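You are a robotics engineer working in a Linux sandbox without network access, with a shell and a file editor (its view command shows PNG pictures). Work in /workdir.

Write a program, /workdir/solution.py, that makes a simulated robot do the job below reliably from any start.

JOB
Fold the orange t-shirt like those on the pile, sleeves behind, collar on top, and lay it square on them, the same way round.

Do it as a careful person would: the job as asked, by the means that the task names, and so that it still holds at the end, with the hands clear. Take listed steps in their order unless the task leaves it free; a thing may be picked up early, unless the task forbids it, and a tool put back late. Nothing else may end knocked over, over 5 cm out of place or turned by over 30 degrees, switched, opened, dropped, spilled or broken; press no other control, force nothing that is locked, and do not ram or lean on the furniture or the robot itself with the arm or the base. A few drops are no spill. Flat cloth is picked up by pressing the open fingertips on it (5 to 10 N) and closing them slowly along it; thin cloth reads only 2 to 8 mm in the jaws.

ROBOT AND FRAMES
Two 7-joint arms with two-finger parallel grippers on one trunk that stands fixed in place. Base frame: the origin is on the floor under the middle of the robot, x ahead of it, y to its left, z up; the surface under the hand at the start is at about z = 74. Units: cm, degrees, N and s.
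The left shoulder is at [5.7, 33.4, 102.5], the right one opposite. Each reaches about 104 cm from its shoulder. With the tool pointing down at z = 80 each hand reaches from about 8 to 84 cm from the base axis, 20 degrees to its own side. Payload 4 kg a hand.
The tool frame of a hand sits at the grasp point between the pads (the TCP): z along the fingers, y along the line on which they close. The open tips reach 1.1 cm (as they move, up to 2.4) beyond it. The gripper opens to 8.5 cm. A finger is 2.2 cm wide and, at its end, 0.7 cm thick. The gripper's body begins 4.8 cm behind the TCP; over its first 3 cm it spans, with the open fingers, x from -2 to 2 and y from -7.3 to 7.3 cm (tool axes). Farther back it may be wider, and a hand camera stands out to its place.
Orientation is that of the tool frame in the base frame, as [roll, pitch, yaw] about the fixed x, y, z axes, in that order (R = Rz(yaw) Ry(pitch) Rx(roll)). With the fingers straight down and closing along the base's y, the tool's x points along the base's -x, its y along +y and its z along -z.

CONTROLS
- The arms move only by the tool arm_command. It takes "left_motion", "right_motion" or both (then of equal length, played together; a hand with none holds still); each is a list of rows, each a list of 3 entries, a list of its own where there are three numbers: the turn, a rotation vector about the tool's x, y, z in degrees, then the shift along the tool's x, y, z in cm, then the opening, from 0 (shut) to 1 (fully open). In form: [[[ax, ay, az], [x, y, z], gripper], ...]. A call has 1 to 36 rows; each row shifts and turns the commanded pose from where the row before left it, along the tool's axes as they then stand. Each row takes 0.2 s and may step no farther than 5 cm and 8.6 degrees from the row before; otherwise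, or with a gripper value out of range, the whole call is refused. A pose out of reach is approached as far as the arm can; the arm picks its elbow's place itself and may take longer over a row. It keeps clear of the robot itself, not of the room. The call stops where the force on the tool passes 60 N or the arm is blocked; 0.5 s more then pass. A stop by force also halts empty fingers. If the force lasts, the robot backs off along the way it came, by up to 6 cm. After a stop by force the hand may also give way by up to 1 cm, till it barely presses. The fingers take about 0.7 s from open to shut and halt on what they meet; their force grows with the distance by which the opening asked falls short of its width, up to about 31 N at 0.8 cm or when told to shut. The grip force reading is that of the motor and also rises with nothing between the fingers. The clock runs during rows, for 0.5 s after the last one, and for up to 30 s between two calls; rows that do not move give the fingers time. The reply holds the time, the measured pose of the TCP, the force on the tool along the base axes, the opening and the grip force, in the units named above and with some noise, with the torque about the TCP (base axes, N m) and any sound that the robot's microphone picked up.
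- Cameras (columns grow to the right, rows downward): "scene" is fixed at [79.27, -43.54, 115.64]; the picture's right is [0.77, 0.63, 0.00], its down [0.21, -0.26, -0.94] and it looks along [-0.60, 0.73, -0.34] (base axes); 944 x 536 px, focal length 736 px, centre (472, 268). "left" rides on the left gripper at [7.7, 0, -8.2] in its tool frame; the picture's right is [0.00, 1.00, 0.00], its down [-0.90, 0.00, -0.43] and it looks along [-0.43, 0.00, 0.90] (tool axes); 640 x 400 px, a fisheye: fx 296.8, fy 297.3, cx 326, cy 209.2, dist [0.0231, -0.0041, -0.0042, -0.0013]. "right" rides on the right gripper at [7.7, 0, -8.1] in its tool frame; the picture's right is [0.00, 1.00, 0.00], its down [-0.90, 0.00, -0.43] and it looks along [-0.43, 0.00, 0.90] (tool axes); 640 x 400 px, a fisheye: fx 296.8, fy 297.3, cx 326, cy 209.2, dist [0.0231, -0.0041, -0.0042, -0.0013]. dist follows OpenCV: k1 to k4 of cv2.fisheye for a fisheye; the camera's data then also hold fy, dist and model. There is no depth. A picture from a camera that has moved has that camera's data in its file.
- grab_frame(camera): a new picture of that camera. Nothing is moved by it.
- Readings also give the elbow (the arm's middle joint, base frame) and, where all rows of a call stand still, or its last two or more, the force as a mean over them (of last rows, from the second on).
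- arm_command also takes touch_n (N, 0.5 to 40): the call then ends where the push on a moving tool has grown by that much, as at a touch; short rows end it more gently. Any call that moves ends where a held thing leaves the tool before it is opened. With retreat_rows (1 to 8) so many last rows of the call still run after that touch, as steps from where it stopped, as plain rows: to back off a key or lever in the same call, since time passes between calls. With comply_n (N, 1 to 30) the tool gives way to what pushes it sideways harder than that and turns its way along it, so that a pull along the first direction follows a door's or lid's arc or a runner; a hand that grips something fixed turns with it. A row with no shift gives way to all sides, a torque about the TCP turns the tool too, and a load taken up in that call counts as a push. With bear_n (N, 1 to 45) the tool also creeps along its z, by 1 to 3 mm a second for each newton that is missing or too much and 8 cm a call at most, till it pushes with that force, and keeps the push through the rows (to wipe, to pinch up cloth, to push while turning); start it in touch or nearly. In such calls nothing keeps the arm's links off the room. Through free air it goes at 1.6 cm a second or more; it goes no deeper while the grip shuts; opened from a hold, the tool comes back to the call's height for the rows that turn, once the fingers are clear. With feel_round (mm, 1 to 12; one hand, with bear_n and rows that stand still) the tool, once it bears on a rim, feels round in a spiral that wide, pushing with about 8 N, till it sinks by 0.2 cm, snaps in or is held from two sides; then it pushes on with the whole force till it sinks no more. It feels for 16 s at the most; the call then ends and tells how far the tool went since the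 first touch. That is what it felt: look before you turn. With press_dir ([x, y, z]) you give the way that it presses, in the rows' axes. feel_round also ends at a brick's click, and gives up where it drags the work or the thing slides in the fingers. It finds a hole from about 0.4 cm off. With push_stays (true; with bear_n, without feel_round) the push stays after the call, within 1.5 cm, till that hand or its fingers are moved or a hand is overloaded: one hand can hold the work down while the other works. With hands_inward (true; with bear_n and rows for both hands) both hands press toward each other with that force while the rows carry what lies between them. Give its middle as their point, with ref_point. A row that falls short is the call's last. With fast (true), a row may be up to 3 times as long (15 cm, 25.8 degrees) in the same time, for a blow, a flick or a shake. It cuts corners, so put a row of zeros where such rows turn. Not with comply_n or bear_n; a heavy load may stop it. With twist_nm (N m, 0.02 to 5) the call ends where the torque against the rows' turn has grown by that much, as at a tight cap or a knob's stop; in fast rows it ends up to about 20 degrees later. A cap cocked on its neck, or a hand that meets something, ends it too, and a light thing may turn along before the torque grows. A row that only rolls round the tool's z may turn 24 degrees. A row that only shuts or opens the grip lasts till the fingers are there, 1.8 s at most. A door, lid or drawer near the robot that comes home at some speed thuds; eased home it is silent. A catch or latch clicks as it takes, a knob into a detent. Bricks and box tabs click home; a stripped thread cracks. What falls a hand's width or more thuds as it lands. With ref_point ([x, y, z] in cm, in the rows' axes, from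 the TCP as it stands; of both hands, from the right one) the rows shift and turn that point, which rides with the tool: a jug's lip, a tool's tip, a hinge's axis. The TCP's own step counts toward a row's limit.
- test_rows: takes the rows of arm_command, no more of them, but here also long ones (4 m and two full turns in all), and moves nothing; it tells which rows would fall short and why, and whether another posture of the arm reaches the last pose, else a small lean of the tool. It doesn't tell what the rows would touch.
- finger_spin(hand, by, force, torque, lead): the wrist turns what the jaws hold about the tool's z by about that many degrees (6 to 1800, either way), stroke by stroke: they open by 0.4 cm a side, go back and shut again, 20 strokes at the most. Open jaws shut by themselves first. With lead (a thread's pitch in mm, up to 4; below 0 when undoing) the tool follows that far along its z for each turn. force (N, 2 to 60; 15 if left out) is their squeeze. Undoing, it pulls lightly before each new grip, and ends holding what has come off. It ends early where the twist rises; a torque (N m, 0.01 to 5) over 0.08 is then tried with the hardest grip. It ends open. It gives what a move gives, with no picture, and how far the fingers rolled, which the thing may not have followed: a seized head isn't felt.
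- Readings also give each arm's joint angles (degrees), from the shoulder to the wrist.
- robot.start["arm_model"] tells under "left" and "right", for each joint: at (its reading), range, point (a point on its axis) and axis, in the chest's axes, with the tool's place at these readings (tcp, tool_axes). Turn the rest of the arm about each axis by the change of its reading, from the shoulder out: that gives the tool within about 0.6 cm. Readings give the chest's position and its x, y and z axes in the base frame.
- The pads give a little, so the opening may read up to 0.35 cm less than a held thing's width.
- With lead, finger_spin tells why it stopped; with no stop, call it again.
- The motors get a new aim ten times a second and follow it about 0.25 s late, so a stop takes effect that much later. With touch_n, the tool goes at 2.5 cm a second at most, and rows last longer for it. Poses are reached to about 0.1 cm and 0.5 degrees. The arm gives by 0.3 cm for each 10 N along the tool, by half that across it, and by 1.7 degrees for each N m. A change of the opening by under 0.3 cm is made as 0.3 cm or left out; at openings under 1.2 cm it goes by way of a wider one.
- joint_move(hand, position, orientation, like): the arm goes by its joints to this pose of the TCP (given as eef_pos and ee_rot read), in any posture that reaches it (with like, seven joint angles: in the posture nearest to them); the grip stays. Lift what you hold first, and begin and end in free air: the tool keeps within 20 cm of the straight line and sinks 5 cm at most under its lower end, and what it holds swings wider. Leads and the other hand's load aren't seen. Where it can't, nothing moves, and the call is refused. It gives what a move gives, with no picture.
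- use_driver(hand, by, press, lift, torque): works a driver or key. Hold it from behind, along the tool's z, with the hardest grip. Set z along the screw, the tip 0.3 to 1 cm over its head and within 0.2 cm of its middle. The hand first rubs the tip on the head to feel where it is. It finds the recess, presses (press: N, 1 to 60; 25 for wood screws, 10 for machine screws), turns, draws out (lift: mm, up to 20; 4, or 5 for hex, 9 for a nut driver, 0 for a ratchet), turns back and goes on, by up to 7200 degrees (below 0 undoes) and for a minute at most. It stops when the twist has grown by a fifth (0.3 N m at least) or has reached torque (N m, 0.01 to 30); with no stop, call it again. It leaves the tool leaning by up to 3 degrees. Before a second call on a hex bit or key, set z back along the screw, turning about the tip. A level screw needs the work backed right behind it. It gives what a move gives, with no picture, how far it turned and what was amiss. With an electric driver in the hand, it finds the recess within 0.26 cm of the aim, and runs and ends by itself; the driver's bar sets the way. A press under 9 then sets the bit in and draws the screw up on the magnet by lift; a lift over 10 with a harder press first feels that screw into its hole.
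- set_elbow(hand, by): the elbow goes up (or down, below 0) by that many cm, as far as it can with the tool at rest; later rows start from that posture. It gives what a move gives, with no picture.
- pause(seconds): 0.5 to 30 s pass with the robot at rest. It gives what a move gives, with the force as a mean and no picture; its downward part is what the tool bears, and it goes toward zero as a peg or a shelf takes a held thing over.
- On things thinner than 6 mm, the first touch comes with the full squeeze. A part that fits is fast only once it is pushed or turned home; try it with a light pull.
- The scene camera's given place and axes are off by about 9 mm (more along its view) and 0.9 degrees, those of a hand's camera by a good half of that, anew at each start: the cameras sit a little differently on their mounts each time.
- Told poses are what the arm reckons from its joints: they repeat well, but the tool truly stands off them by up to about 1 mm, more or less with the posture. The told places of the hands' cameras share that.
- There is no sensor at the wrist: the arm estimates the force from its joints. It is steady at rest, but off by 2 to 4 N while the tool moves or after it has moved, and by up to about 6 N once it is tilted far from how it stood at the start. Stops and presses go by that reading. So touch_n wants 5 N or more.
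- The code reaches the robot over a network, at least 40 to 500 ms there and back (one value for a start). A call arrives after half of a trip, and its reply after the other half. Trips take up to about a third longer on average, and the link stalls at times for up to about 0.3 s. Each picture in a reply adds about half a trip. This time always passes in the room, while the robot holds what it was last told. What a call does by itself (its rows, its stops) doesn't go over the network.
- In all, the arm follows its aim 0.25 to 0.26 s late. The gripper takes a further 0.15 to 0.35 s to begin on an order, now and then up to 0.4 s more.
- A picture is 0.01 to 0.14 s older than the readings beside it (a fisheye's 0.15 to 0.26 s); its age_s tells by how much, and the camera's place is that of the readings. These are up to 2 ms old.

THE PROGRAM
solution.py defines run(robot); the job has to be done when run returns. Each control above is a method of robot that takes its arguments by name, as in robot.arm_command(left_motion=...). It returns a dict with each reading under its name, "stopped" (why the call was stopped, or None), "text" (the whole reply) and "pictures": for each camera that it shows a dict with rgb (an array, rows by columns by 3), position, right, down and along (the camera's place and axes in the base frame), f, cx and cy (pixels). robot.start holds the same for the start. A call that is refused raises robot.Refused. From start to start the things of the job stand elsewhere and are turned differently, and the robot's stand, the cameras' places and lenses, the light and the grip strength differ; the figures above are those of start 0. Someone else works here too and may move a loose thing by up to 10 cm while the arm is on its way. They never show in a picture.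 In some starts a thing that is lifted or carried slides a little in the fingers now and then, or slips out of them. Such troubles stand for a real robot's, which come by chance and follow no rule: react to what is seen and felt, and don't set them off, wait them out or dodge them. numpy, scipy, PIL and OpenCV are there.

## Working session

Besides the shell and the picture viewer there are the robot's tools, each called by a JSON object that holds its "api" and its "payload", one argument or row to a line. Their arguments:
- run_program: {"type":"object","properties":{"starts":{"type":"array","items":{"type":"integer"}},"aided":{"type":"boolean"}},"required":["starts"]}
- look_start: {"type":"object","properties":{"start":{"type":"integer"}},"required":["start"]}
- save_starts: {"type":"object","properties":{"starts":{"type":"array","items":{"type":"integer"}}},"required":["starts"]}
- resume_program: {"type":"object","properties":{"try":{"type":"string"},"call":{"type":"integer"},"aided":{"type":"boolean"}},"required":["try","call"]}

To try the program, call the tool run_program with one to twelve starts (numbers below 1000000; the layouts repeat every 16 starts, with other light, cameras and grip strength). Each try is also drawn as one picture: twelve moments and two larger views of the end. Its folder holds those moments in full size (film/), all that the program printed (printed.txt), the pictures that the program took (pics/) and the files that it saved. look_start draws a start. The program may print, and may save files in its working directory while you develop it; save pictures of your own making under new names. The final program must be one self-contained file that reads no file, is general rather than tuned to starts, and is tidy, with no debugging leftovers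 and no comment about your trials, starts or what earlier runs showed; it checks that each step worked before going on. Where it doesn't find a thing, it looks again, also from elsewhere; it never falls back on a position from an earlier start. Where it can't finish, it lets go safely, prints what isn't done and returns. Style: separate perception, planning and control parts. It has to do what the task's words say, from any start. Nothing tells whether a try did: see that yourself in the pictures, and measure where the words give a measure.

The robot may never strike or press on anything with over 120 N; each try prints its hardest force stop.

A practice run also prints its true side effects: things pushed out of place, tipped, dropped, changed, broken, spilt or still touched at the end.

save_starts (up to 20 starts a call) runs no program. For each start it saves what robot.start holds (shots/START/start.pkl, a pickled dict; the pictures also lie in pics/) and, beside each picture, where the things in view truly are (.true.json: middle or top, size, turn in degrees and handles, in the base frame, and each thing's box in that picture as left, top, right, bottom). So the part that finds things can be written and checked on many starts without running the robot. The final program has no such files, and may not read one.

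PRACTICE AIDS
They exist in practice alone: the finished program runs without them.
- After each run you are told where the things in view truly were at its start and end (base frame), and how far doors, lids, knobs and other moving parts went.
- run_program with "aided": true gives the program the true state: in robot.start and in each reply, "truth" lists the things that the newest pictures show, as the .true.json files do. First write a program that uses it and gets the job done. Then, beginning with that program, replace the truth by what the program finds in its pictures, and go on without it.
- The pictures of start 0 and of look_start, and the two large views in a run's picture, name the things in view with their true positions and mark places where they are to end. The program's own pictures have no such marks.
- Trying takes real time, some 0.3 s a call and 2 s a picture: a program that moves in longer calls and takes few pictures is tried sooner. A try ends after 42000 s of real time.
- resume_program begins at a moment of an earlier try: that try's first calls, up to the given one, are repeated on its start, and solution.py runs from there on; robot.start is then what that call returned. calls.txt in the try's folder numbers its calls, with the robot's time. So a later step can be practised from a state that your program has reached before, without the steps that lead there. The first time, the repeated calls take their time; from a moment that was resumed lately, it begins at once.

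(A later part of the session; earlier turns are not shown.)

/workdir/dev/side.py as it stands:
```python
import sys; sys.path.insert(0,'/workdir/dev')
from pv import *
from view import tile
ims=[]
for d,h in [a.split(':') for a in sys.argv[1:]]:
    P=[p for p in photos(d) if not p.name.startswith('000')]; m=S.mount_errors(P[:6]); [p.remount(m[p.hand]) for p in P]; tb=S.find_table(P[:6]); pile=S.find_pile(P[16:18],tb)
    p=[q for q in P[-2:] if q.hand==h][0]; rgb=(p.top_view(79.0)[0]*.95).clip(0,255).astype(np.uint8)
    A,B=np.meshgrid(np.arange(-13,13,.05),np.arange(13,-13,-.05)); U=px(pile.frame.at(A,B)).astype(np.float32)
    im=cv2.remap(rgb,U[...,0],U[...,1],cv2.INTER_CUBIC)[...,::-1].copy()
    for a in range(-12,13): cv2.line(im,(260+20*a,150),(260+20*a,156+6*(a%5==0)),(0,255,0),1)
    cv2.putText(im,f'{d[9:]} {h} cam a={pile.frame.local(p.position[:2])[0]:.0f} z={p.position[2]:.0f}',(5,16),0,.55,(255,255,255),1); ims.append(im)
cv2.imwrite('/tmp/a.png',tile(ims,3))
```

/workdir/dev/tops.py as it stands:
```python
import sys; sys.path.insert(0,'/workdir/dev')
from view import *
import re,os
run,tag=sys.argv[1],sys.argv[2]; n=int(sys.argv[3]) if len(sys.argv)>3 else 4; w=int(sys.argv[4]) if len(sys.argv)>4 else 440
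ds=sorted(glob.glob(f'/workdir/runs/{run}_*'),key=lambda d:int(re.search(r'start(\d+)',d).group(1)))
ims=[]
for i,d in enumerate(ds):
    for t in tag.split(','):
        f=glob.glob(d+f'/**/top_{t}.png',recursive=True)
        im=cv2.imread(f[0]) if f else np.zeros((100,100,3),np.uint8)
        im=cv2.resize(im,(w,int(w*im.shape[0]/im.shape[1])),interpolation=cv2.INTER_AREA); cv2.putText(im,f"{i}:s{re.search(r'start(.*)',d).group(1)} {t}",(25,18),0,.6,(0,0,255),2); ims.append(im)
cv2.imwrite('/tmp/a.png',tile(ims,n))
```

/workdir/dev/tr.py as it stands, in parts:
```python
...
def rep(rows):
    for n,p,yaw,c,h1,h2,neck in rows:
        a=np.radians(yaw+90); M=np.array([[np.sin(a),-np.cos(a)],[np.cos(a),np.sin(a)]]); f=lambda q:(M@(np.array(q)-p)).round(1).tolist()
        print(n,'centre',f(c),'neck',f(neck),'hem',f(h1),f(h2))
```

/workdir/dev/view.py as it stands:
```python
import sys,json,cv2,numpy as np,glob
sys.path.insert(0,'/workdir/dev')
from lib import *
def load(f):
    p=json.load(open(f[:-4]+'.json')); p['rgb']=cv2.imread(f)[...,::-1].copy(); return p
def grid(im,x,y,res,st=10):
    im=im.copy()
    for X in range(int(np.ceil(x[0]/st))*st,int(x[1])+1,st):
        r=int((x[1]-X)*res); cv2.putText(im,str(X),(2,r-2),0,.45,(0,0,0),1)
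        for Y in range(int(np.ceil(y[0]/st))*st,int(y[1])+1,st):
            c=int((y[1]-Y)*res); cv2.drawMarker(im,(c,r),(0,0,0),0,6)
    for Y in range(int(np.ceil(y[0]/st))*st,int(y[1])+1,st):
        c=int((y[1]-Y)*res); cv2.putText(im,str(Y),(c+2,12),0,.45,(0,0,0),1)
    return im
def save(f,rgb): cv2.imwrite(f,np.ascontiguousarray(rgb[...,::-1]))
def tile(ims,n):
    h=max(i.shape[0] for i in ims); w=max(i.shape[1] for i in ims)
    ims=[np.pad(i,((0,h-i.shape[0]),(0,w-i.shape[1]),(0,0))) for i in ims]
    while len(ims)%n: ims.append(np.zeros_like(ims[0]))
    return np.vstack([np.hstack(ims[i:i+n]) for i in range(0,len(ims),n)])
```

{"api": "run_program", "payload": {
  "starts": [112009,123458,207001,301120,356771,402004,478229,530006,611111,704010,815019,950013]
}}

```text
start 112009: the program ran to its end; ended at 162 s after 77 calls; force stops 0; side effects: none; picture: runs/044_start112009/film.png
truly, at the start (base frame, cm): orange t-shirt middle [34.5, 4.4, 74.9], its own corners (two of the hem, then the upper outer ends) [[37.2, 6.2, 74.8], [44.1, 14.7, 75.5], [44.6, -17.3, 74.1], [43.9, 12.0, 74.8]], the middle of its top edge [46.6, 8.5, 74.2], 46% lying open; folded orange t-shirt middle [67.2, -12.7, 77.1], turned -71.0 degrees; folded orange t-shirt middle [68.1, -11.7, 75.0], turned -74.0 degrees; h letter block middle [48.6, -38.0, 77.1], turned -99.0 degrees; o letter block middle [40.8, -38.0, 77.1], turned -109.0 degrees; w letter block middle [33.0, -38.0, 77.1], turned -88.0 degrees; e letter block middle [48.6, -45.5, 77.1], turned -95.0 degrees; r letter block middle [40.8, -45.5, 77.1], turned 83.0 degrees; p letter block middle [33.0, -45.5, 77.1], turned -75.0 degrees; e letter block middle [48.6, -53.0, 77.1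], turned -83.0 degrees; stepped sign base middle [59.0, -53.0, 78.1], turned -90.0 degrees; r letter block middle [40.8, -53.0, 77.1], turned -82.0 degrees
truly, at the end (base frame, cm): orange t-shirt middle [65.7, -12.7, 79.4], its own corners (two of the hem, then the upper outer ends) [[72.9, -6.2, 78.8], [76.5, -14.3, 78.6], [67.7, -6.9, 80.6], [70.4, -14.6, 78.9]], the middle of its top edge [76.5, -8.5, 78.3], 28% lying open; h letter block middle [48.6, -38.0, 77.1], turned -99.0 degrees; o letter block middle [40.8, -38.0, 77.1], turned -109.0 degrees; folded orange t-shirt middle [67.2, -12.7, 77.1], turned -71.0 degrees; e letter block middle [48.6, -45.5, 77.1], turned -95.0 degrees; folded orange t-shirt middle [68.1, -11.7, 75.0], turned -74.0 degrees; r letter block middle [40.8, -45.5, 77.1], turned 83.0 degrees; w letter block middle [33.0, -38.0, 77.1], turned -88.0 degrees; p letter block middle [33.0, -45.5, 77.1], turned -75.0 degrees; e letter block middle [48.6, -53.0, 77.1], turned -83.0 degrees; stepped sign base middle [59.0, -53.0, 78.1], turned -90.0 degrees; r letter block middle [40.8, -53.0, 77.1], turned -82.0 degrees; e letter block middle [33.0, -53.0, 77.1], turned 95.0 degrees; t letter block middle [48.6, -60.5, 77.1], turned -92.0 degrees; leaflet middle [80.9, -53.0, 87.3], turned -90.0 degrees
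The shirt lies folded on the pile.

start 123458: the program ran to its end; ended at 179 s after 77 calls; force stops 0; side effects: none; picture: runs/044_start123458/film.png
truly, at the start (base frame, cm): orange t-shirt middle [38.0, -4.5, 74.9], its own corners (two of the hem, then the upper outer ends) [[40.8, -2.9, 74.8], [48.5, 4.9, 75.6], [46.0, -27.0, 74.1], [48.1, 2.2, 74.8]], the middle of its top edge [50.4, -1.5, 74.2], 46% lying open; o letter block middle [45.8, -38.0, 77.1], turned -109.0 degrees; w letter block middle [38.0, -38.0, 77.1], turned -88.0 degrees; h letter block middle [53.6, -38.0, 77.1], turned -99.0 degrees; p letter block middle [38.0, -45.5, 77.1], turned -75.0 degrees; folded orange t-shirt middle [71.8, -12.0, 77.1], turned -71.0 degrees; r letter block middle [45.8, -45.5, 77.1], turned 83.0 degrees; e letter block middle [53.6, -45.5, 77.1], turned -95.0 degrees; folded orange t-shirt middle [72.6, -11.0, 75.0], turned -74.0 degrees
truly, at the end (base frame, cm): orange t-shirt middle [70.9, -12.5, 79.5], its own corners (two of the hem, then the upper outer ends) [[77.2, -7.5, 78.8], [80.6, -15.4, 78.5], [74.5, -6.4, 80.7], [75.3, -13.2, 78.7]], the middle of its top edge [82.2, -8.9, 78.3], 29% lying open; h letter block middle [53.6, -38.0, 77.1], turned -99.0 degrees; o letter block middle [45.8, -38.0, 77.1], turned -109.0 degrees; folded orange t-shirt middle [71.8, -12.0, 77.1], turned -71.0 degrees; e letter block middle [53.6, -45.5, 77.1], turned -95.0 degrees; folded orange t-shirt middle [72.6, -11.0, 75.0], turned -74.0 degrees; w letter block middle [38.0, -38.0, 77.1], turned -88.0 degrees; r letter block middle [45.8, -45.5, 77.1], turned 83.0 degrees; p letter block middle [38.0, -45.5, 77.1], turned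 -75.0 degrees; e letter block middle [53.6, -53.0, 77.1], turned -83.0 degrees; stepped sign base middle [64.0, -53.0, 78.1], turned -90.0 degrees; r letter block middle [45.8, -53.0, 77.1], turned -82.0 degrees; e letter block middle [38.0, -53.0, 77.1], turned 95.0 degrees; t letter block middle [53.6, -60.5, 77.1], turned -92.0 degrees
The shirt lies folded on the pile.

start 207001: the program ran to its end; ended at 167 s after 77 calls; force stops 0; side effects: none; picture: runs/044_start207001/film.png
truly, at the start (base frame, cm): orange t-shirt middle [34.5, 4.4, 74.9], its own corners (two of the hem, then the upper outer ends) [[37.2, 6.2, 74.8], [44.1, 14.7, 75.5], [44.7, -17.3, 74.1], [43.9, 12.0, 74.8]], the middle of its top edge [46.6, 8.5, 74.2], 46% lying open; folded orange t-shirt middle [67.2, -12.7, 77.1], turned -71.0 degrees; o letter block middle [40.8, -38.0, 77.1], turned -109.0 degrees; h letter block middle [48.6, -38.0, 77.1], turned -99.0 degrees; w letter block middle [33.0, -38.0, 77.1], turned -88.0 degrees; folded orange t-shirt middle [68.1, -11.7, 75.0], turned -74.0 degrees; e letter block middle [48.6, -45.5, 77.1], turned -95.0 degrees; r letter block middle [40.8, -45.5, 77.1], turned 83.0 degrees
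truly, at the end (base frame, cm): orange t-shirt middle [65.9, -13.2, 79.6], its own corners (two of the hem, then the upper outer ends) [[72.9, -6.9, 78.7], [76.7, -14.8, 78.8], [69.7, -7.5, 81.1], [69.5, -16.2, 79.0]], the middle of its top edge [76.8, -9.2, 78.3], 28% lying open; h letter block middle [48.6, -38.0, 77.1], turned -99.0 degrees; o letter block middle [40.8, -38.0, 77.1], turned -109.0 degrees; folded orange t-shirt middle [67.2, -12.7, 77.1], turned -71.0 degrees; e letter block middle [48.6, -45.5, 77.1], turned -95.0 degrees; folded orange t-shirt middle [68.1, -11.7, 75.0], turned -74.0 degrees; r letter block middle [40.8, -45.5, 77.1], turned 83.0 degrees; w letter block middle [33.0, -38.0, 77.1], turned -88.0 degrees; p letter block middle [33.0, -45.5, 77.1], turned -75.0 degrees; e letter block middle [48.6, -53.0, 77.1], turned -83.0 degrees; stepped sign base middle [59.0, -53.0, 78.1], turned -90.0 degrees; r letter block middle [40.8, -53.0, 77.1], turned -82.0 degrees; e letter block middle [33.0, -53.0, 77.1], turned 96.0 degrees; t letter block middle [48.6, -60.5, 77.1], turned -92.0 degrees; leaflet middle [80.9, -53.0, 87.3], turned -90.0 degrees
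The shirt lies folded on the pile.

start 301120: the program ran to its end; ended at 187 s after 77 calls; force stops 0; side effects: none; picture: runs/044_start301120/film.png
truly, at the start (base frame, cm): orange t-shirt middle [39.6, 1.7, 74.9], its own corners (two of the hem, then the upper outer ends) [[42.4, 3.5, 74.8], [49.3, 11.9, 75.5], [49.6, -20.0, 74.1], [49.1, 9.2, 74.8]], the middle of its top edge [51.7, 5.8, 74.2], 46% lying open; h letter block middle [53.6, -33.0, 77.1], turned -99.0 degrees; o letter block middle [45.8, -33.0, 77.1], turned -109.0 degrees; folded orange t-shirt middle [70.8, -4.6, 77.1], turned -79.0 degrees; w letter block middle [38.0, -33.0, 77.1], turned -88.0 degrees; folded orange t-shirt middle [71.8, -3.4, 75.0], turned -81.0 degrees; e letter block middle [53.6, -40.5, 77.1], turned -95.0 degrees; r letter block middle [45.8, -40.5, 77.1], turned 83.0 degrees; p letter block middle [38.0, -40.5, 77.1], turned -75.0 degrees; e letter block middle [53.6, -48.0, 77.1], turned -83.0 degrees; r letter block middle [45.8, -48.0, 77.1], turned -82.0 degrees; stepped sign base middle [64.0, -48.0, 78.1], turned -90.0 degrees; e letter block middle [38.0, -48.0, 77.1], turned 96.0 degrees; yellow bar towel middle [70.6, 55.1, 74.4], its own corners [[65.9, 73.7, 74.1], [73.0, 60.1, 74.3], [72.6, 47.0, 74.3], [65.7, 67.0, 74.2]], 44% lying open
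truly, at the end (base frame, cm): orange t-shirt middle [70.4, -4.4, 79.5], its own corners (two of the hem, then the upper outer ends) [[78.3, 0.5, 79.8], [78.6, -6.7, 79.4], [74.6, 0.9, 80.2], [74.1, -5.7, 78.6]], the middle of its top edge [81.6, -0.9, 78.1], 28% lying open; h letter block middle [53.6, -33.0, 77.1], turned -99.0 degrees; o letter block middle [45.8, -33.0, 77.1], turned -109.0 degrees; folded orange t-shirt middle [70.8, -4.6, 77.1], turned -79.0 degrees; folded orange t-shirt middle [71.8, -3.4, 75.0], turned -81.0 degrees; e letter block middle [53.6, -40.5, 77.1], turned -95.0 degrees; w letter block middle [38.0, -33.0, 77.1], turned -88.0 degrees; r letter block middle [45.8, -40.5, 77.1], turned 83.0 degrees; p letter block middle [38.0, -40.5, 77.1], turned -75.0 degrees; e letter block middle [53.6, -48.0, 77.1], turned -83.0 degrees; stepped sign base middle [64.0, -48.0, 78.1], turned -90.0 degrees; r letter block middle [45.8, -48.0, 77.1], turned -82.0 degrees; e letter block middle [38.0, -48.0, 77.1], turned 96.0 degrees
The shirt lies folded on the pile.

start 356771: the program ran to its end; ended at 176 s after 77 calls; force stops 0; side effects: none; picture: runs/044_start356771/film.png
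truly, at the start (base frame, cm): orange t-shirt middle [42.1, 5.6, 74.9], its own corners (two of the hem, then the upper outer ends) [[44.9, 7.2, 74.8], [52.7, 14.9, 75.6], [50.1, -16.9, 74.1], [52.2, 12.3, 74.8]], the middle of its top edge [54.5, 8.6, 74.2], 46% lying open; h letter block middle [53.6, -38.0, 77.1], turned -99.0 degrees; o letter block middle [45.8, -38.0, 77.1], turned -109.0 degrees; yellow bar towel middle [70.6, 50.0, 74.4], its own corners [[65.9, 68.7, 74.1], [73.0, 55.0, 74.3], [72.6, 41.9, 74.3], [65.7, 62.0, 74.2]], 44% lying open; w letter block middle [38.0, -38.0, 77.1], turned -88.0 degrees; e letter block middle [53.6, -45.5, 77.1], turned -95.0 degrees; r letter block middle [45.8, -45.5, 77.1], turned 83.0 degrees; p letter block middle [38.0, -45.5, 77.1], turned -75.0 degrees; folded orange t-shirt middle [71.8, -7.1, 77.1], turned -65.0 degrees; folded orange t-shirt middle [72.5, -6.5, 75.0], turned -67.0 degrees; r letter block middle [45.8, -53.0, 77.1], turned -82.0 degrees; e letter block middle [53.6, -53.0, 77.1], turned -83.0 degrees; e letter block middle [38.0, -53.0, 77.1], turned 95.0 degrees
truly, at the end (base frame, cm): orange t-shirt middle [71.6, -7.1, 79.4], its own corners (two of the hem, then the upper outer ends) [[77.1, 0.1, 80.0], [81.9, -7.4, 78.8], [74.9, -1.7, 80.8], [74.3, -6.8, 78.6]], the middle of its top edge [81.6, -1.3, 78.1], 29% lying open; h letter block middle [53.6, -38.0, 77.1], turned -99.0 degrees; folded orange t-shirt middle [71.8, -7.1, 77.1], turned -65.0 degrees; o letter block middle [45.8, -38.0, 77.1], turned -109.0 degrees; folded orange t-shirt middle [72.5, -6.5, 75.0], turned -67.0 degrees; e letter block middle [53.6, -45.5, 77.1], turned -95.0 degrees; w letter block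 middle [38.0, -38.0, 77.1], turned -88.0 degrees; r letter block middle [45.8, -45.5, 77.1], turned 83.0 degrees; p letter block middle [38.0, -45.5, 77.1], turned -75.0 degrees; e letter block middle [53.6, -53.0, 77.1], turned -83.0 degrees; stepped sign base middle [64.0, -53.0, 78.1], turned -90.0 degrees; r letter block middle [45.8, -53.0, 77.1], turned -82.0 degrees
The shirt lies folded on the pile.

start 402004: the program ran to its end; ended at 192 s after 77 calls; force stops 0; side effects: none; picture: runs/044_start402004/film.png
truly, at the start (base frame, cm): orange t-shirt middle [39.0, -11.9, 74.9], its own corners (two of the hem, then the upper outer ends) [[41.7, -10.1, 74.8], [48.9, -1.9, 75.5], [48.4, -33.8, 74.1], [48.6, -4.6, 74.8]], the middle of its top edge [51.1, -8.1, 74.2], 46% lying open; o letter block middle [45.8, -48.0, 77.1], turned -109.0 degrees; h letter block middle [53.6, -48.0, 77.1], turned -99.0 degrees; w letter block middle [38.0, -48.0, 77.1], turned -88.0 degrees; r letter block middle [45.8, -55.5, 77.1], turned 83.0 degrees; e letter block middle [53.6, -55.5, 77.1], turned -95.0 degrees; p letter block middle [38.0, -55.5, 77.1], turned -75.0 degrees; r letter block middle [45.8, -63.0, 77.1], turned -82.0 degrees; e letter block middle [53.6, -63.0, 77.1], turned -83.0 degrees; e letter block middle [38.0, -63.0, 77.1], turned 96.0 degrees; stepped sign base middle [64.0, -63.0, 78.1], turned -90.0 degrees; t letter block middle [53.6, -70.5, 77.1], turned -92.0 degrees
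truly, at the end (base frame, cm): orange t-shirt middle [73.0, -11.4, 79.5], its own corners (two of the hem, then the upper outer ends) [[81.8, -9.1, 78.7], [80.3, -16.3, 79.1], [79.5, -9.2, 80.5], [75.3, -15.7, 79.1]], the middle of its top edge [85.1, -11.6, 78.3], 29% lying open; folded orange t-shirt middle [74.1, -11.5, 77.1], turned -95.0 degrees; folded orange t-shirt middle [75.1, -11.6, 75.0], turned -98.0 degrees; h letter block middle [53.6, -48.0, 77.1], turned -99.0 degrees; o letter block middle [45.8, -48.0, 77.1], turned -109.0 degrees; e letter block middle [53.6, -55.5, 77.1], turned -95.0 degrees; w letter block middle [38.0, -48.0, 77.1], turned -88.0 degrees; r letter block middle [45.8, -55.5, 77.1], turned 83.0 degrees
The shirt lies folded on the pile.

start 478229: the program ran to its end; ended at 202 s after 77 calls; force stops 0; side effects: none; picture: runs/044_start478229/film.png
truly, at the start (base frame, cm): orange t-shirt middle [33.8, 8.5, 74.9], its own corners (two of the hem, then the upper outer ends) [[36.5, 10.2, 74.9], [43.7, 18.5, 75.5], [43.2, -13.4, 74.1], [43.4, 15.8, 74.8]], the middle of its top edge [46.0, 12.3, 74.2], 46% lying open; yellow bar towel middle [65.6, 60.0, 74.4], its own corners [[60.9, 78.7, 74.1], [68.0, 65.0, 74.3], [67.6, 51.9, 74.3], [60.7, 72.0, 74.2]], 44% lying open; h letter block middle [48.6, -28.0, 77.1], turned -99.0 degrees; o letter block middle [40.8, -28.0, 77.1], turned -109.0 degrees; w letter block middle [33.0, -28.0, 77.1], turned -88.0 degrees; folded orange t-shirt middle [71.0, -0.3, 77.1], turned -68.0 degrees; e letter block middle [48.6, -35.5, 77.1], turned -95.0 degrees; r letter block middle [40.8, -35.5, 77.1], turned 83.0 degrees; folded orange t-shirt middle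 [71.8, 0.5, 75.0], turned -71.0 degrees; p letter block middle [33.0, -35.5, 77.1], turned -75.0 degrees; e letter block middle [48.6, -43.0, 77.1], turned -83.0 degrees; r letter block middle [40.8, -43.0, 77.1], turned -82.0 degrees
truly, at the end (base frame, cm): orange t-shirt middle [70.1, -0.6, 79.4], its own corners (two of the hem, then the upper outer ends) [[75.9, 7.9, 78.6], [81.7, -3.7, 78.7], [73.5, 5.1, 80.6], [75.1, -2.4, 78.7]], the middle of its top edge [80.1, 4.3, 78.3], 29% lying open; h letter block middle [48.6, -28.0, 77.1], turned -99.0 degrees; folded orange t-shirt middle [71.0, -0.3, 77.1], turned -68.0 degrees; o letter block middle [40.8, -28.0, 77.1], turned -109.0 degrees; folded orange t-shirt middle [71.8, 0.5, 75.0], turned -71.0 degrees; e letter block middle [48.6, -35.5, 77.1], turned -95.0 degrees; r letter block middle [40.8, -35.5, 77.1], turned 83.0 degrees; w letter block middle [33.0, -28.0, 77.1], turned -88.0 degrees; stepped sign base middle [59.0, -43.0, 78.1], turned -90.0 degrees; e letter block middle [48.6, -43.0, 77.1], turned -83.0 degrees; p letter block middle [33.0, -35.5, 77.1], turned -75.0 degrees; r letter block middle [40.8, -43.0, 77.1], turned -82.0 degrees; leaflet middle [80.9, -43.0, 87.3], turned -90.0 degrees
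The shirt lies folded on the pile.

start 530006: the program ran to its end; ended at 185 s after 77 calls; force stops 0; side effects: none; picture: runs/044_start530006/film.png
truly, at the start (base frame, cm): orange t-shirt middle [35.7, -12.6, 74.9], its own corners (two of the hem, then the upper outer ends) [[38.5, -10.8, 74.8], [45.6, -2.5, 75.5], [45.4, -34.4, 74.1], [45.3, -5.2, 74.8]], the middle of its top edge [47.8, -8.7, 74.2], 46% lying open; h letter block middle [48.6, -48.0, 77.1], turned -99.0 degrees; o letter block middle [40.8, -48.0, 77.1], turned -109.0 degrees; e letter block middle [48.6, -55.5, 77.1], turned -95.0 degrees; r letter block middle [40.8, -55.5, 77.1], turned 83.0 degrees; w letter block middle [33.0, -48.0, 77.1], turned -88.0 degrees; p letter block middle [33.0, -55.5, 77.1], turned -75.0 degrees; e letter block middle [48.6, -63.0, 77.1], turned -83.0 degrees; r letter block middle [40.8, -63.0, 77.1], turned -82.0 degrees; stepped sign base middle [59.0, -63.0, 78.1], turned -90.0 degrees; e letter block middle [33.0, -63.0, 77.1], turned 96.0 degrees; t letter block middle [48.6, -70.5, 77.1], turned -92.0 degrees; folded orange t-shirt middle [68.3, -21.0, 77.1], turned -74.0 degrees; folded orange t-shirt middle [69.2, -19.8, 75.0], turned -76.0 degrees; leaflet middle [80.9, -63.0, 87.3], turned -90.0 degrees
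truly, at the end (base frame, cm): orange t-shirt middle [67.7, -21.2, 79.5], its own corners (two of the hem, then the upper outer ends) [[74.7, -15.0, 78.5], [76.7, -25.1, 78.8], [72.0, -16.3, 80.7], [72.5, -24.1, 80.0]], the middle of its top edge [79.1, -17.3, 78.2], 29% lying open; h letter block middle [48.6, -48.0, 77.1], turned -99.0 degrees; o letter block middle [40.8, -48.0, 77.1], turned -109.0 degrees; folded orange t-shirt middle [68.3, -21.0, 77.1], turned -74.0 degrees; e letter block middle [48.6, -55.5, 77.1], turned -95.0 degrees; folded orange t-shirt middle [69.2, -19.8, 75.0], turned -76.0 degrees; w letter block middle [33.0, -48.0, 77.1], turned -88.0 degrees; r letter block middle [40.8, -55.5, 77.1], turned 83.0 degrees; e letter block middle [48.6, -63.0, 77.1], turned -83.0 degrees; p letter block middle [33.0, -55.5, 77.1], turned -75.0 degrees; stepped sign base middle [59.0, -63.0, 78.1], turned -90.0 degrees; r letter block middle [40.8, -63.0, 77.1], turned -82.0 degrees; e letter block middle [33.0, -63.0, 77.1], turned 96.0 degrees; leaflet middle [80.9, -63.0, 87.3], turned -90.0 degrees
The shirt lies folded on the pile.

start 611111: the program ran to its end; ended at 164 s after 77 calls; force stops 0; side effects: none; picture: runs/044_start611111/film.png
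truly, at the start (base frame, cm): orange t-shirt middle [36.0, -6.8, 74.9], its own corners (two of the hem, then the upper outer ends) [[39.0, -5.4, 74.8], [47.0, 2.0, 75.5], [43.0, -29.7, 74.1], [46.4, -0.6, 74.8]], the middle of its top edge [48.5, -4.4, 74.2], 46% lying open; h letter block middle [48.6, -43.0, 77.1], turned -99.0 degrees; o letter block middle [40.8, -43.0, 77.1], turned -109.0 degrees; w letter block middle [33.0, -43.0, 77.1], turned -88.0 degrees; folded orange t-shirt middle [68.6, -14.3, 77.1], turned -93.0 degrees; e letter block middle [48.6, -50.5, 77.1], turned -95.0 degrees; r letter block middle [40.8, -50.5, 77.1], turned 83.0 degrees; folded orange t-shirt middle [69.6, -14.3, 75.0], turned -96.0 degrees; p letter block middle [33.0, -50.5, 77.1], turned -75.0 degrees; e letter block middle [48.6, -58.0, 77.1], turned -83.0 degrees; r letter block middle [40.8, -58.0, 77.1], turned -82.0 degrees; stepped sign base middle [59.0, -58.0, 78.1], turned -90.0 degrees
truly, at the end (base frame, cm): orange t-shirt middle [67.3, -14.4, 79.5], its own corners (two of the hem, then the upper outer ends) [[75.6, -10.4, 78.7], [75.0, -22.0, 79.2], [75.1, -13.1, 79.6], [70.0, -17.9, 79.0]], the middle of its top edge [79.0, -14.5, 78.3], 30% lying open; h letter block middle [48.6, -43.0, 77.1], turned -99.0 degrees; folded orange t-shirt middle [68.6, -14.3, 77.1], turned -93.0 degrees; o letter block middle [40.8, -43.0, 77.1], turned -109.0 degrees; folded orange t-shirt middle [69.6, -14.3, 75.0], turned -96.0 degrees; e letter block middle [48.6, -50.5, 77.1], turned -95.0 degrees; w letter block middle [33.0, -43.0, 77.1], turned -88.0 degrees; r letter block middle [40.8, -50.5, 77.1], turned 83.0 degrees; p letter block middle [33.0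, -50.5, 77.1], turned -75.0 degrees; stepped sign base middle [59.0, -58.0, 78.1], turned -90.0 degrees; e letter block middle [48.6, -58.0, 77.1], turned -83.0 degrees; r letter block middle [40.8, -58.0, 77.1], turned -82.0 degrees
The shirt lies folded on the pile.

start 704010: the program ran to its end; ended at 193 s after 77 calls; force stops 0; side effects: none; picture: runs/044_start704010/film.png
truly, at the start (base frame, cm): orange t-shirt middle [38.0, 7.5, 74.9], its own corners (two of the hem, then the upper outer ends) [[40.8, 9.1, 74.8], [48.2, 17.2, 75.5], [46.8, -14.7, 74.1], [47.9, 14.5, 74.8]], the middle of its top edge [50.3, 10.9, 74.2], 46% lying open; o letter block middle [45.8, -28.0, 77.1], turned -109.0 degrees; w letter block middle [38.0, -28.0, 77.1], turned -88.0 degrees; h letter block middle [53.6, -28.0, 77.1], turned -99.0 degrees; r letter block middle [45.8, -35.5, 77.1], turned 83.0 degrees; p letter block middle [38.0, -35.5, 77.1], turned -75.0 degrees; e letter block middle [53.6, -35.5, 77.1], turned -95.0 degrees; yellow bar towel middle [70.6, 60.1, 74.4], its own corners [[65.9, 78.7, 74.1], [73.0, 65.1, 74.3], [72.6, 52.0, 74.3], [65.7, 72.0, 74.2]], 44% lying open; r letter block middle [45.8, -43.0, 77.1], turned -82.0 degrees; e letter block middle [38.0, -43.0, 77.1], turned 96.0 degrees; e letter block middle [53.6, -43.0, 77.1], turned -83.0 degrees; folded orange t-shirt middle [74.1, 6.2, 77.1], turned -104.0 degrees
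truly, at the end (base frame, cm): orange t-shirt middle [72.9, 6.8, 79.5], its own corners (two of the hem, then the upper outer ends) [[83.1, 9.1, 79.0], [80.7, 0.8, 79.6], [78.8, 8.9, 80.6], [76.7, 2.4, 79.7]], the middle of its top edge [83.8, 3.3, 78.3], 29% lying open; folded orange t-shirt middle [74.1, 6.2, 77.1], turned -104.0 degrees; h letter block middle [53.6, -28.0, 77.1], turned -99.0 degrees; folded orange t-shirt middle [75.1, 6.1, 75.0], turned -106.0 degrees; o letter block middle [45.8, -28.0, 77.1], turned -109.0 degrees; e letter block middle [53.6, -35.5, 77.1], turned -95.0 degrees; w letter block middle [38.0, -28.0, 77.1], turned -88.0 degrees; r letter block middle [45.8, -35.5, 77.1], turned 83.0 degrees; p letter block middle [38.0, -35.5, 77.1], turned -75.0 degrees
The shirt lies folded on the pile.

start 815019: the program ran to its end; ended at 195 s after 77 calls; force stops 0; side effects: none; picture: runs/044_start815019/film.png
truly, at the start (base frame, cm): orange t-shirt middle [43.4, -9.7, 74.9], its own corners (two of the hem, then the upper outer ends) [[46.3, -8.2, 74.8], [54.1, -0.6, 75.5], [51.0, -32.4, 74.1], [53.6, -3.3, 74.8]], the middle of its top edge [55.8, -7.0, 74.2], 46% lying open; o letter block middle [50.8, -48.0, 77.1], turned -109.0 degrees; h letter block middle [58.6, -48.0, 77.1], turned -99.0 degrees; w letter block middle [43.0, -48.0, 77.1], turned -88.0 degrees; r letter block middle [50.8, -55.5, 77.1], turned 83.0 degrees; p letter block middle [43.0, -55.5, 77.1], turned -75.0 degrees; e letter block middle [58.6, -55.5, 77.1], turned -95.0 degrees; r letter block middle [50.8, -63.0, 77.1], turned -82.0 degrees; e letter block middle [58.6, -63.0, 77.1], turned -83.0 degrees; e letter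 block middle [43.0, -63.0, 77.1], turned 96.0 degrees; stepped sign base middle [69.0, -63.0, 78.1], turned -90.0 degrees; t letter block middle [58.6, -70.5, 77.1], turned -92.0 degrees; folded orange t-shirt middle [76.0, -12.4, 77.1], turned -81.0 degrees; folded orange t-shirt middle [77.1, -11.3, 75.0], turned -83.0 degrees
truly, at the end (base frame, cm): orange t-shirt middle [74.7, -12.9, 79.5], its own corners (two of the hem, then the upper outer ends) [[82.3, -7.9, 78.9], [85.5, -17.3, 78.8], [80.5, -9.6, 80.6], [78.9, -14.9, 78.7]], the middle of its top edge [86.1, -12.4, 78.3], 29% lying open; folded orange t-shirt middle [76.0, -12.4, 77.1], turned -81.0 degrees; folded orange t-shirt middle [77.1, -11.3, 75.0], turned -83.0 degrees; h letter block middle [58.6, -48.0, 77.1], turned -99.0 degrees; o letter block middle [50.8, -48.0, 77.1], turned -109.0 degrees; w letter block middle [43.0, -48.0, 77.1], turned -88.0 degrees; e letter block middle [58.6, -55.5, 77.1], turned -95.0 degrees; r letter block middle [50.8, -55.5, 77.1], turned 83.0 degrees; p letter block middle [43.0, -55.5, 77.1], turned -75.0 degrees
The shirt lies folded on the pile.

start 950013: the program ran to its end; ended at 204 s after 77 calls; force stops 0; side effects: none; picture: runs/044_start950013/film.png
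truly, at the start (base frame, cm): orange t-shirt middle [45.3, -2.8, 74.9], its own corners (two of the hem, then the upper outer ends) [[48.2, -1.4, 74.8], [56.3, 5.9, 75.6], [52.0, -25.7, 74.1], [55.7, 3.3, 74.8]], the middle of its top edge [57.8, -0.5, 74.2], 46% lying open; w letter block middle [43.0, -38.0, 77.1], turned -88.0 degrees; o letter block middle [50.8, -38.0, 77.1], turned -109.0 degrees; h letter block middle [58.6, -38.0, 77.1], turned -99.0 degrees; p letter block middle [43.0, -45.5, 77.1], turned -75.0 degrees; r letter block middle [50.8, -45.5, 77.1], turned 83.0 degrees; e letter block middle [58.6, -45.5, 77.1], turned -95.0 degrees; folded orange t-shirt middle [76.4, -12.3, 77.1], turned -67.0 degrees
truly, at the end (base frame, cm): orange t-shirt middle [75.4, -13.0, 79.6], its own corners (two of the hem, then the upper outer ends) [[82.0, -6.5, 78.7], [85.1, -13.3, 79.2], [77.7, -7.5, 80.6], [78.9, -12.6, 78.7]], the middle of its top edge [86.6, -9.3, 78.3], 28% lying open; h letter block middle [58.6, -38.0, 77.1], turned -99.0 degrees; o letter block middle [50.8, -38.0, 77.1], turned -109.0 degrees; folded orange t-shirt middle [76.4, -12.3, 77.1], turned -67.0 degrees; e letter block middle [58.6, -45.5, 77.1], turned -95.0 degrees; folded orange t-shirt middle [77.2, -11.6, 75.0], turned -70.0 degrees; w letter block middle [43.0, -38.0, 77.1], turned -88.0 degrees; r letter block middle [50.8, -45.5, 77.1], turned 83.0 degrees; p letter block middle [43.0, -45.5, 77.1], turned -75.0 degrees; e letter block middle [58.6, -53.0, 77.1], turned -83.0 degrees; stepped sign base middle [69.0, -53.0, 78.1], turned -90.0 degrees; r letter block middle [50.8, -53.0, 77.1], turned -82.0 degrees; e letter block middle [43.0, -53.0, 77.1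], turned 95.0 degrees; t letter block middle [58.6, -60.5, 77.1], turned -92.0 degrees
The shirt lies folded on the pile.
```

```bash
cd /workdir && python3 dev/off.py 044; python3 dev/tops.py 044 d 4 400; cat dev/tr.py; ls runs/044_start112009
```

```text
112009 n12 L [42.3,42.2] S [-9.8,8.8,-8.4,8.8] P [2.4,18.3,21.6] F [-0.4,-0.6,1.5,0.8,-0.3,2.9] miss [1.0] ok
123458 n12 L [42.3,42.6] S [-9.2,9.0,-8.0,9.0] P [2.1,17.9,22.0] F [0.3,-0.4,-1.9,0.3,0.2,2.9] miss [0.8] ok
207001 n12 L [42.3,42.4] S [-9.6,8.6,-8.6,8.6] P [4.9,18.0,21.7] F [0.1,-0.5,1.2,0.0,-0.1,3.0] miss [0.7] ok
301120 n12 L [42.0,42.2] S [-9.0,9.4,-7.7,9.4] P [2.7,18.0,21.9] F [0.1,0.2,0.9,0.3,-0.1,3.0] miss [0.4] ok
356771 n12 L [42.2,42.4] S [-8.3,9.6,-7.7,9.6] P [2.1,17.8,21.9] F [0.1,0.2,0.3,1.0,-0.3,2.9] miss [0.7] ok
402004 n12 L [42.0,42.3] S [-9.5,9.1,-7.3,9.1] P [3.4,18.2,21.7] F [0.4,-0.1,-0.3,0.9,0.1,2.9] miss [0.9] ok
478229 n12 L [42.2,42.3] S [-9.2,8.8,-8.3,8.8] P [4.5,18.2,22.1] F [0.0,-0.5,2.2,1.1,-0.3,3.0] miss [1.0] ok
530006 n12 L [41.5,41.6] S [-10.1,8.3,-9.0,8.3] P [3.9,18.8,21.8] F [0.4,0.0,-0.6,0.8,0.3,2.9] miss [0.9] ok
611111 n12 L [42.3,42.4] S [-9.8,8.8,-8.8,8.8] P [5.0,18.7,21.5] F [0.5,-0.5,1.0,1.2,-0.2,3.0] miss [1.3] ok
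704010 n12 L [42.1,42.3] S [-9.6,8.9,-8.3,8.9] P [6.1,18.7,21.8] F [0.1,-0.6,-1.8,0.7,-0.4,2.9] miss [1.1] ok
815019 n12 L [42.5,42.6] S [-9.4,8.5,-8.5,8.5] P [1.7,18.0,21.7] F [0.5,-0.7,-2.3,0.7,0.0,2.8] miss [1.3] ok
950013 n12 L [42.3,42.1] S [-8.7,9.4,-8.3,9.4] P [4.3,18.2,21.8] F [0.5,-0.2,-1.7,0.3,-0.5,3.1] miss [0.9] ok
import numpy as np
def rep(rows):
    for n,p,yaw,c,h1,h2,neck in rows:
        a=np.radians(yaw+90); M=np.array([[np.sin(a),-np.cos(a)],[np.cos(a),np.sin(a)]]); f=lambda q:(M@(np.array(q)-p)).round(1).tolist()
        print(n,'centre',f(c),'neck',f(neck),'hem',f(h1),f(h2))
calls.txt
film
film.png
pics
printed.txt
solution.py
top_a.png
top_b.png
top_c.png
top_d.png
top_h.png
```

View /tmp/a.png

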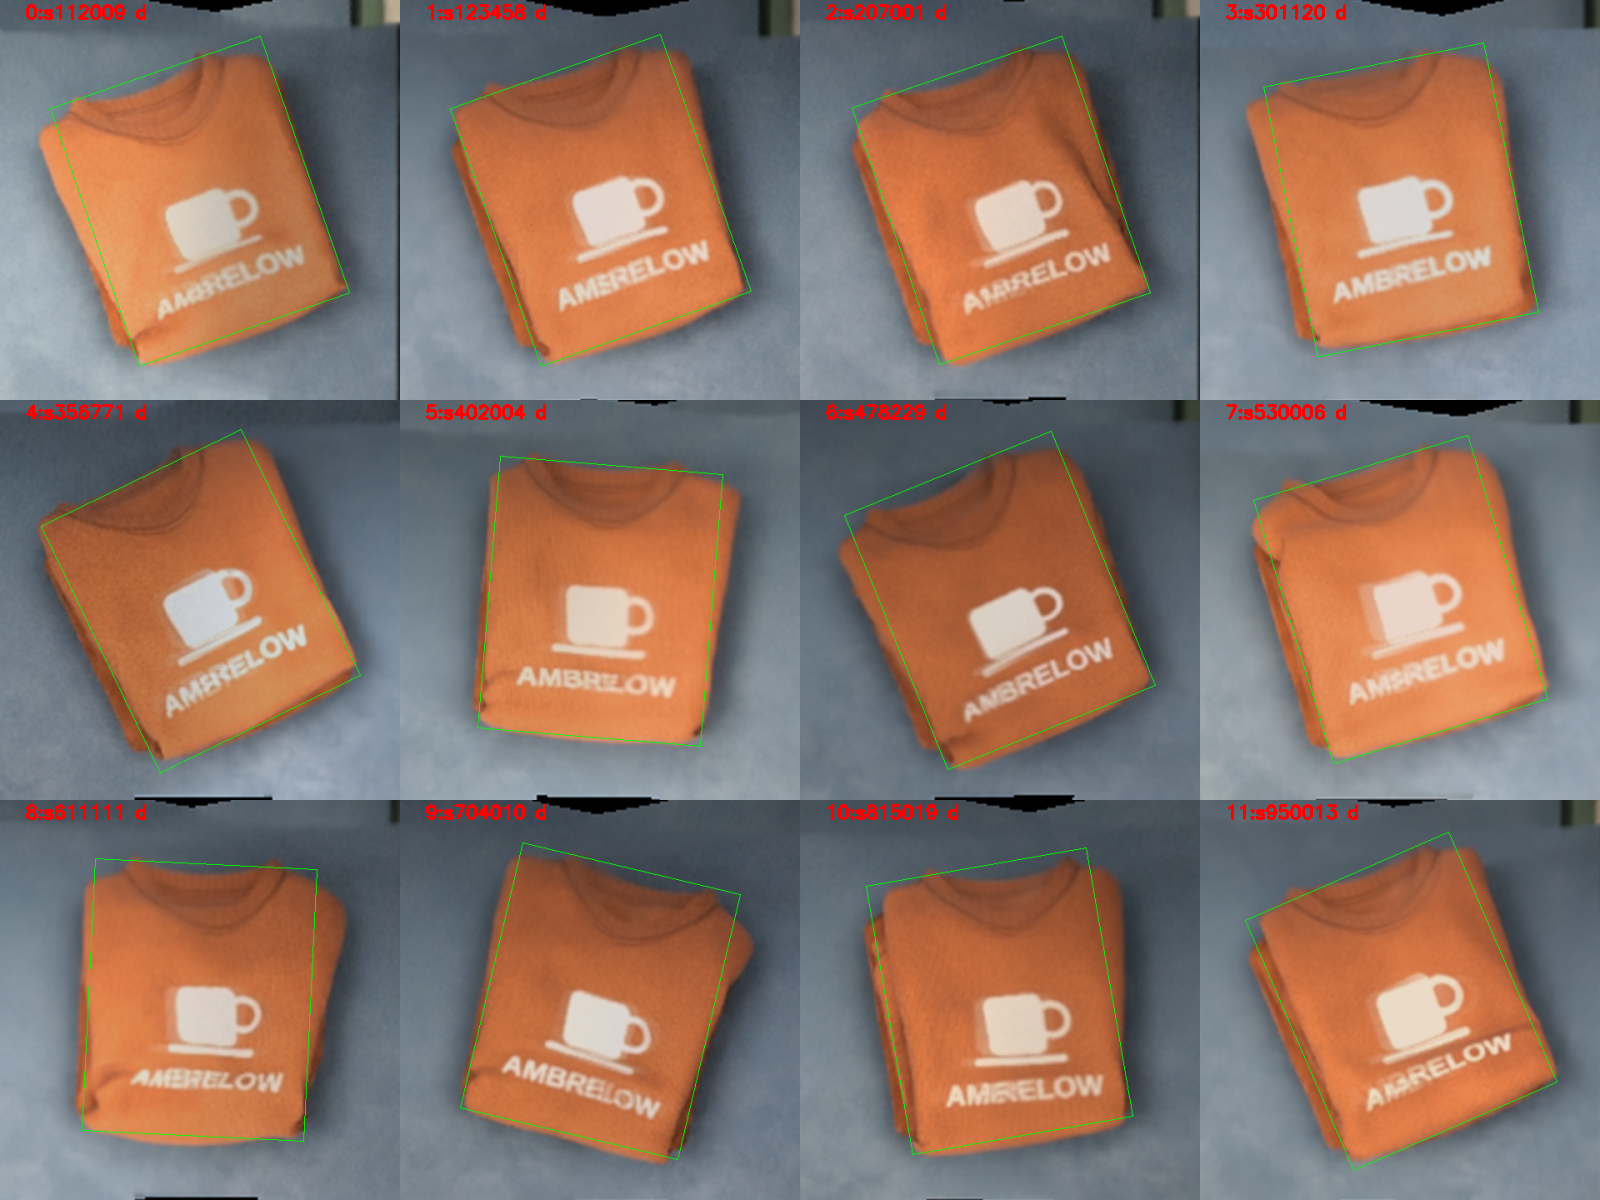

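```bash
cd /workdir && python3 - <<'E'
import sys; sys.path.insert(0,'dev')
from tr import rep
rep([
(112009,[67.2,-12.7],-71,[65.7,-12.7],[72.9,-6.2],[76.5,-14.3],[76.5,-8.5]),
(123458,[71.8,-12.0],-71,[70.9,-12.5],[77.2,-7.5],[80.6,-15.4],[82.2,-8.9]),
(207001,[67.2,-12.7],-71,[65.9,-13.2],[72.9,-6.9],[76.7,-14.8],[76.8,-9.2]),
(301120,[70.8,-4.6],-79,[70.4,-4.4],[78.3,0.5],[78.6,-6.7],[81.6,-0.9]),
(356771,[71.8,-7.1],-65,[71.6,-7.1],[77.1,0.1],[81.9,-7.4],[81.6,-1.3]),
(402004,[74.1,-11.5],-95,[73.0,-11.4],[81.8,-9.1],[80.3,-16.3],[85.1,-11.6]),
(478229,[71.0,-0.3],-68,[70.1,-0.6],[75.9,7.9],[81.7,-3.7],[80.1,4.3]),
(530006,[68.3,-21.0],-74,[67.7,-21.2],[74.7,-15.0],[76.7,-25.1],[79.1,-17.3]),
(611111,[68.6,-14.3],-93,[67.3,-14.4],[75.6,-10.4],[75.0,-22.0],[79.0,-14.5]),
(704010,[74.1,6.2],-104,[72.9,6.8],[83.1,9.1],[80.7,0.8],[83.8,3.3]),
(815019,[76.0,-12.4],-81,[74.7,-12.9],[82.3,-7.9],[85.5,-17.3],[86.1,-12.4]),
(950013,[76.4,-12.3],-67,[75.4,-13.0],[82.0,-6.5],[85.1,-13.3],[86.6,-9.3]),
])
E
python3 dev/side.py 044_start815019:left 044_start950013:left 044_start123458:left 044_start478229:right 044_start611111:right 044_start704010:right
```

```text
112009 centre [-0.5, -1.4] neck [-0.9, 10.2] hem [-4.3, 7.5] [4.5, 8.3]
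123458 centre [0.2, -1.0] neck [0.5, 10.8] hem [-2.5, 6.6] [6.1, 7.2]
207001 centre [0.0, -1.4] neck [-0.2, 10.2] hem [-3.6, 7.3] [5.1, 8.3]
301120 centre [-0.3, -0.4] neck [-1.6, 11.3] hem [-3.6, 8.3] [3.5, 7.3]
356771 centre [-0.1, -0.2] neck [-1.1, 11.3] hem [-4.3, 7.8] [4.5, 9.0]
402004 centre [-0.0, -1.1] neck [-0.9, 11.0] hem [-3.1, 7.5] [4.2, 6.6]
478229 centre [-0.1, -0.9] neck [-0.9, 10.2] hem [-5.8, 7.6] [7.2, 8.6]
530006 centre [0.0, -0.6] neck [-0.6, 11.4] hem [-4.0, 7.8] [6.3, 6.9]
611111 centre [0.2, -1.3] neck [-0.3, 10.4] hem [-4.3, 6.8] [7.4, 6.8]
704010 centre [-0.3, -1.3] neck [0.5, 10.1] hem [-5.0, 8.0] [3.6, 7.7]
815019 centre [0.3, -1.4] neck [1.6, 10.0] hem [-3.5, 6.9] [6.3, 8.6]
950013 centre [0.3, -1.2] neck [1.2, 10.6] hem [-3.2, 7.4] [4.3, 7.6]
```

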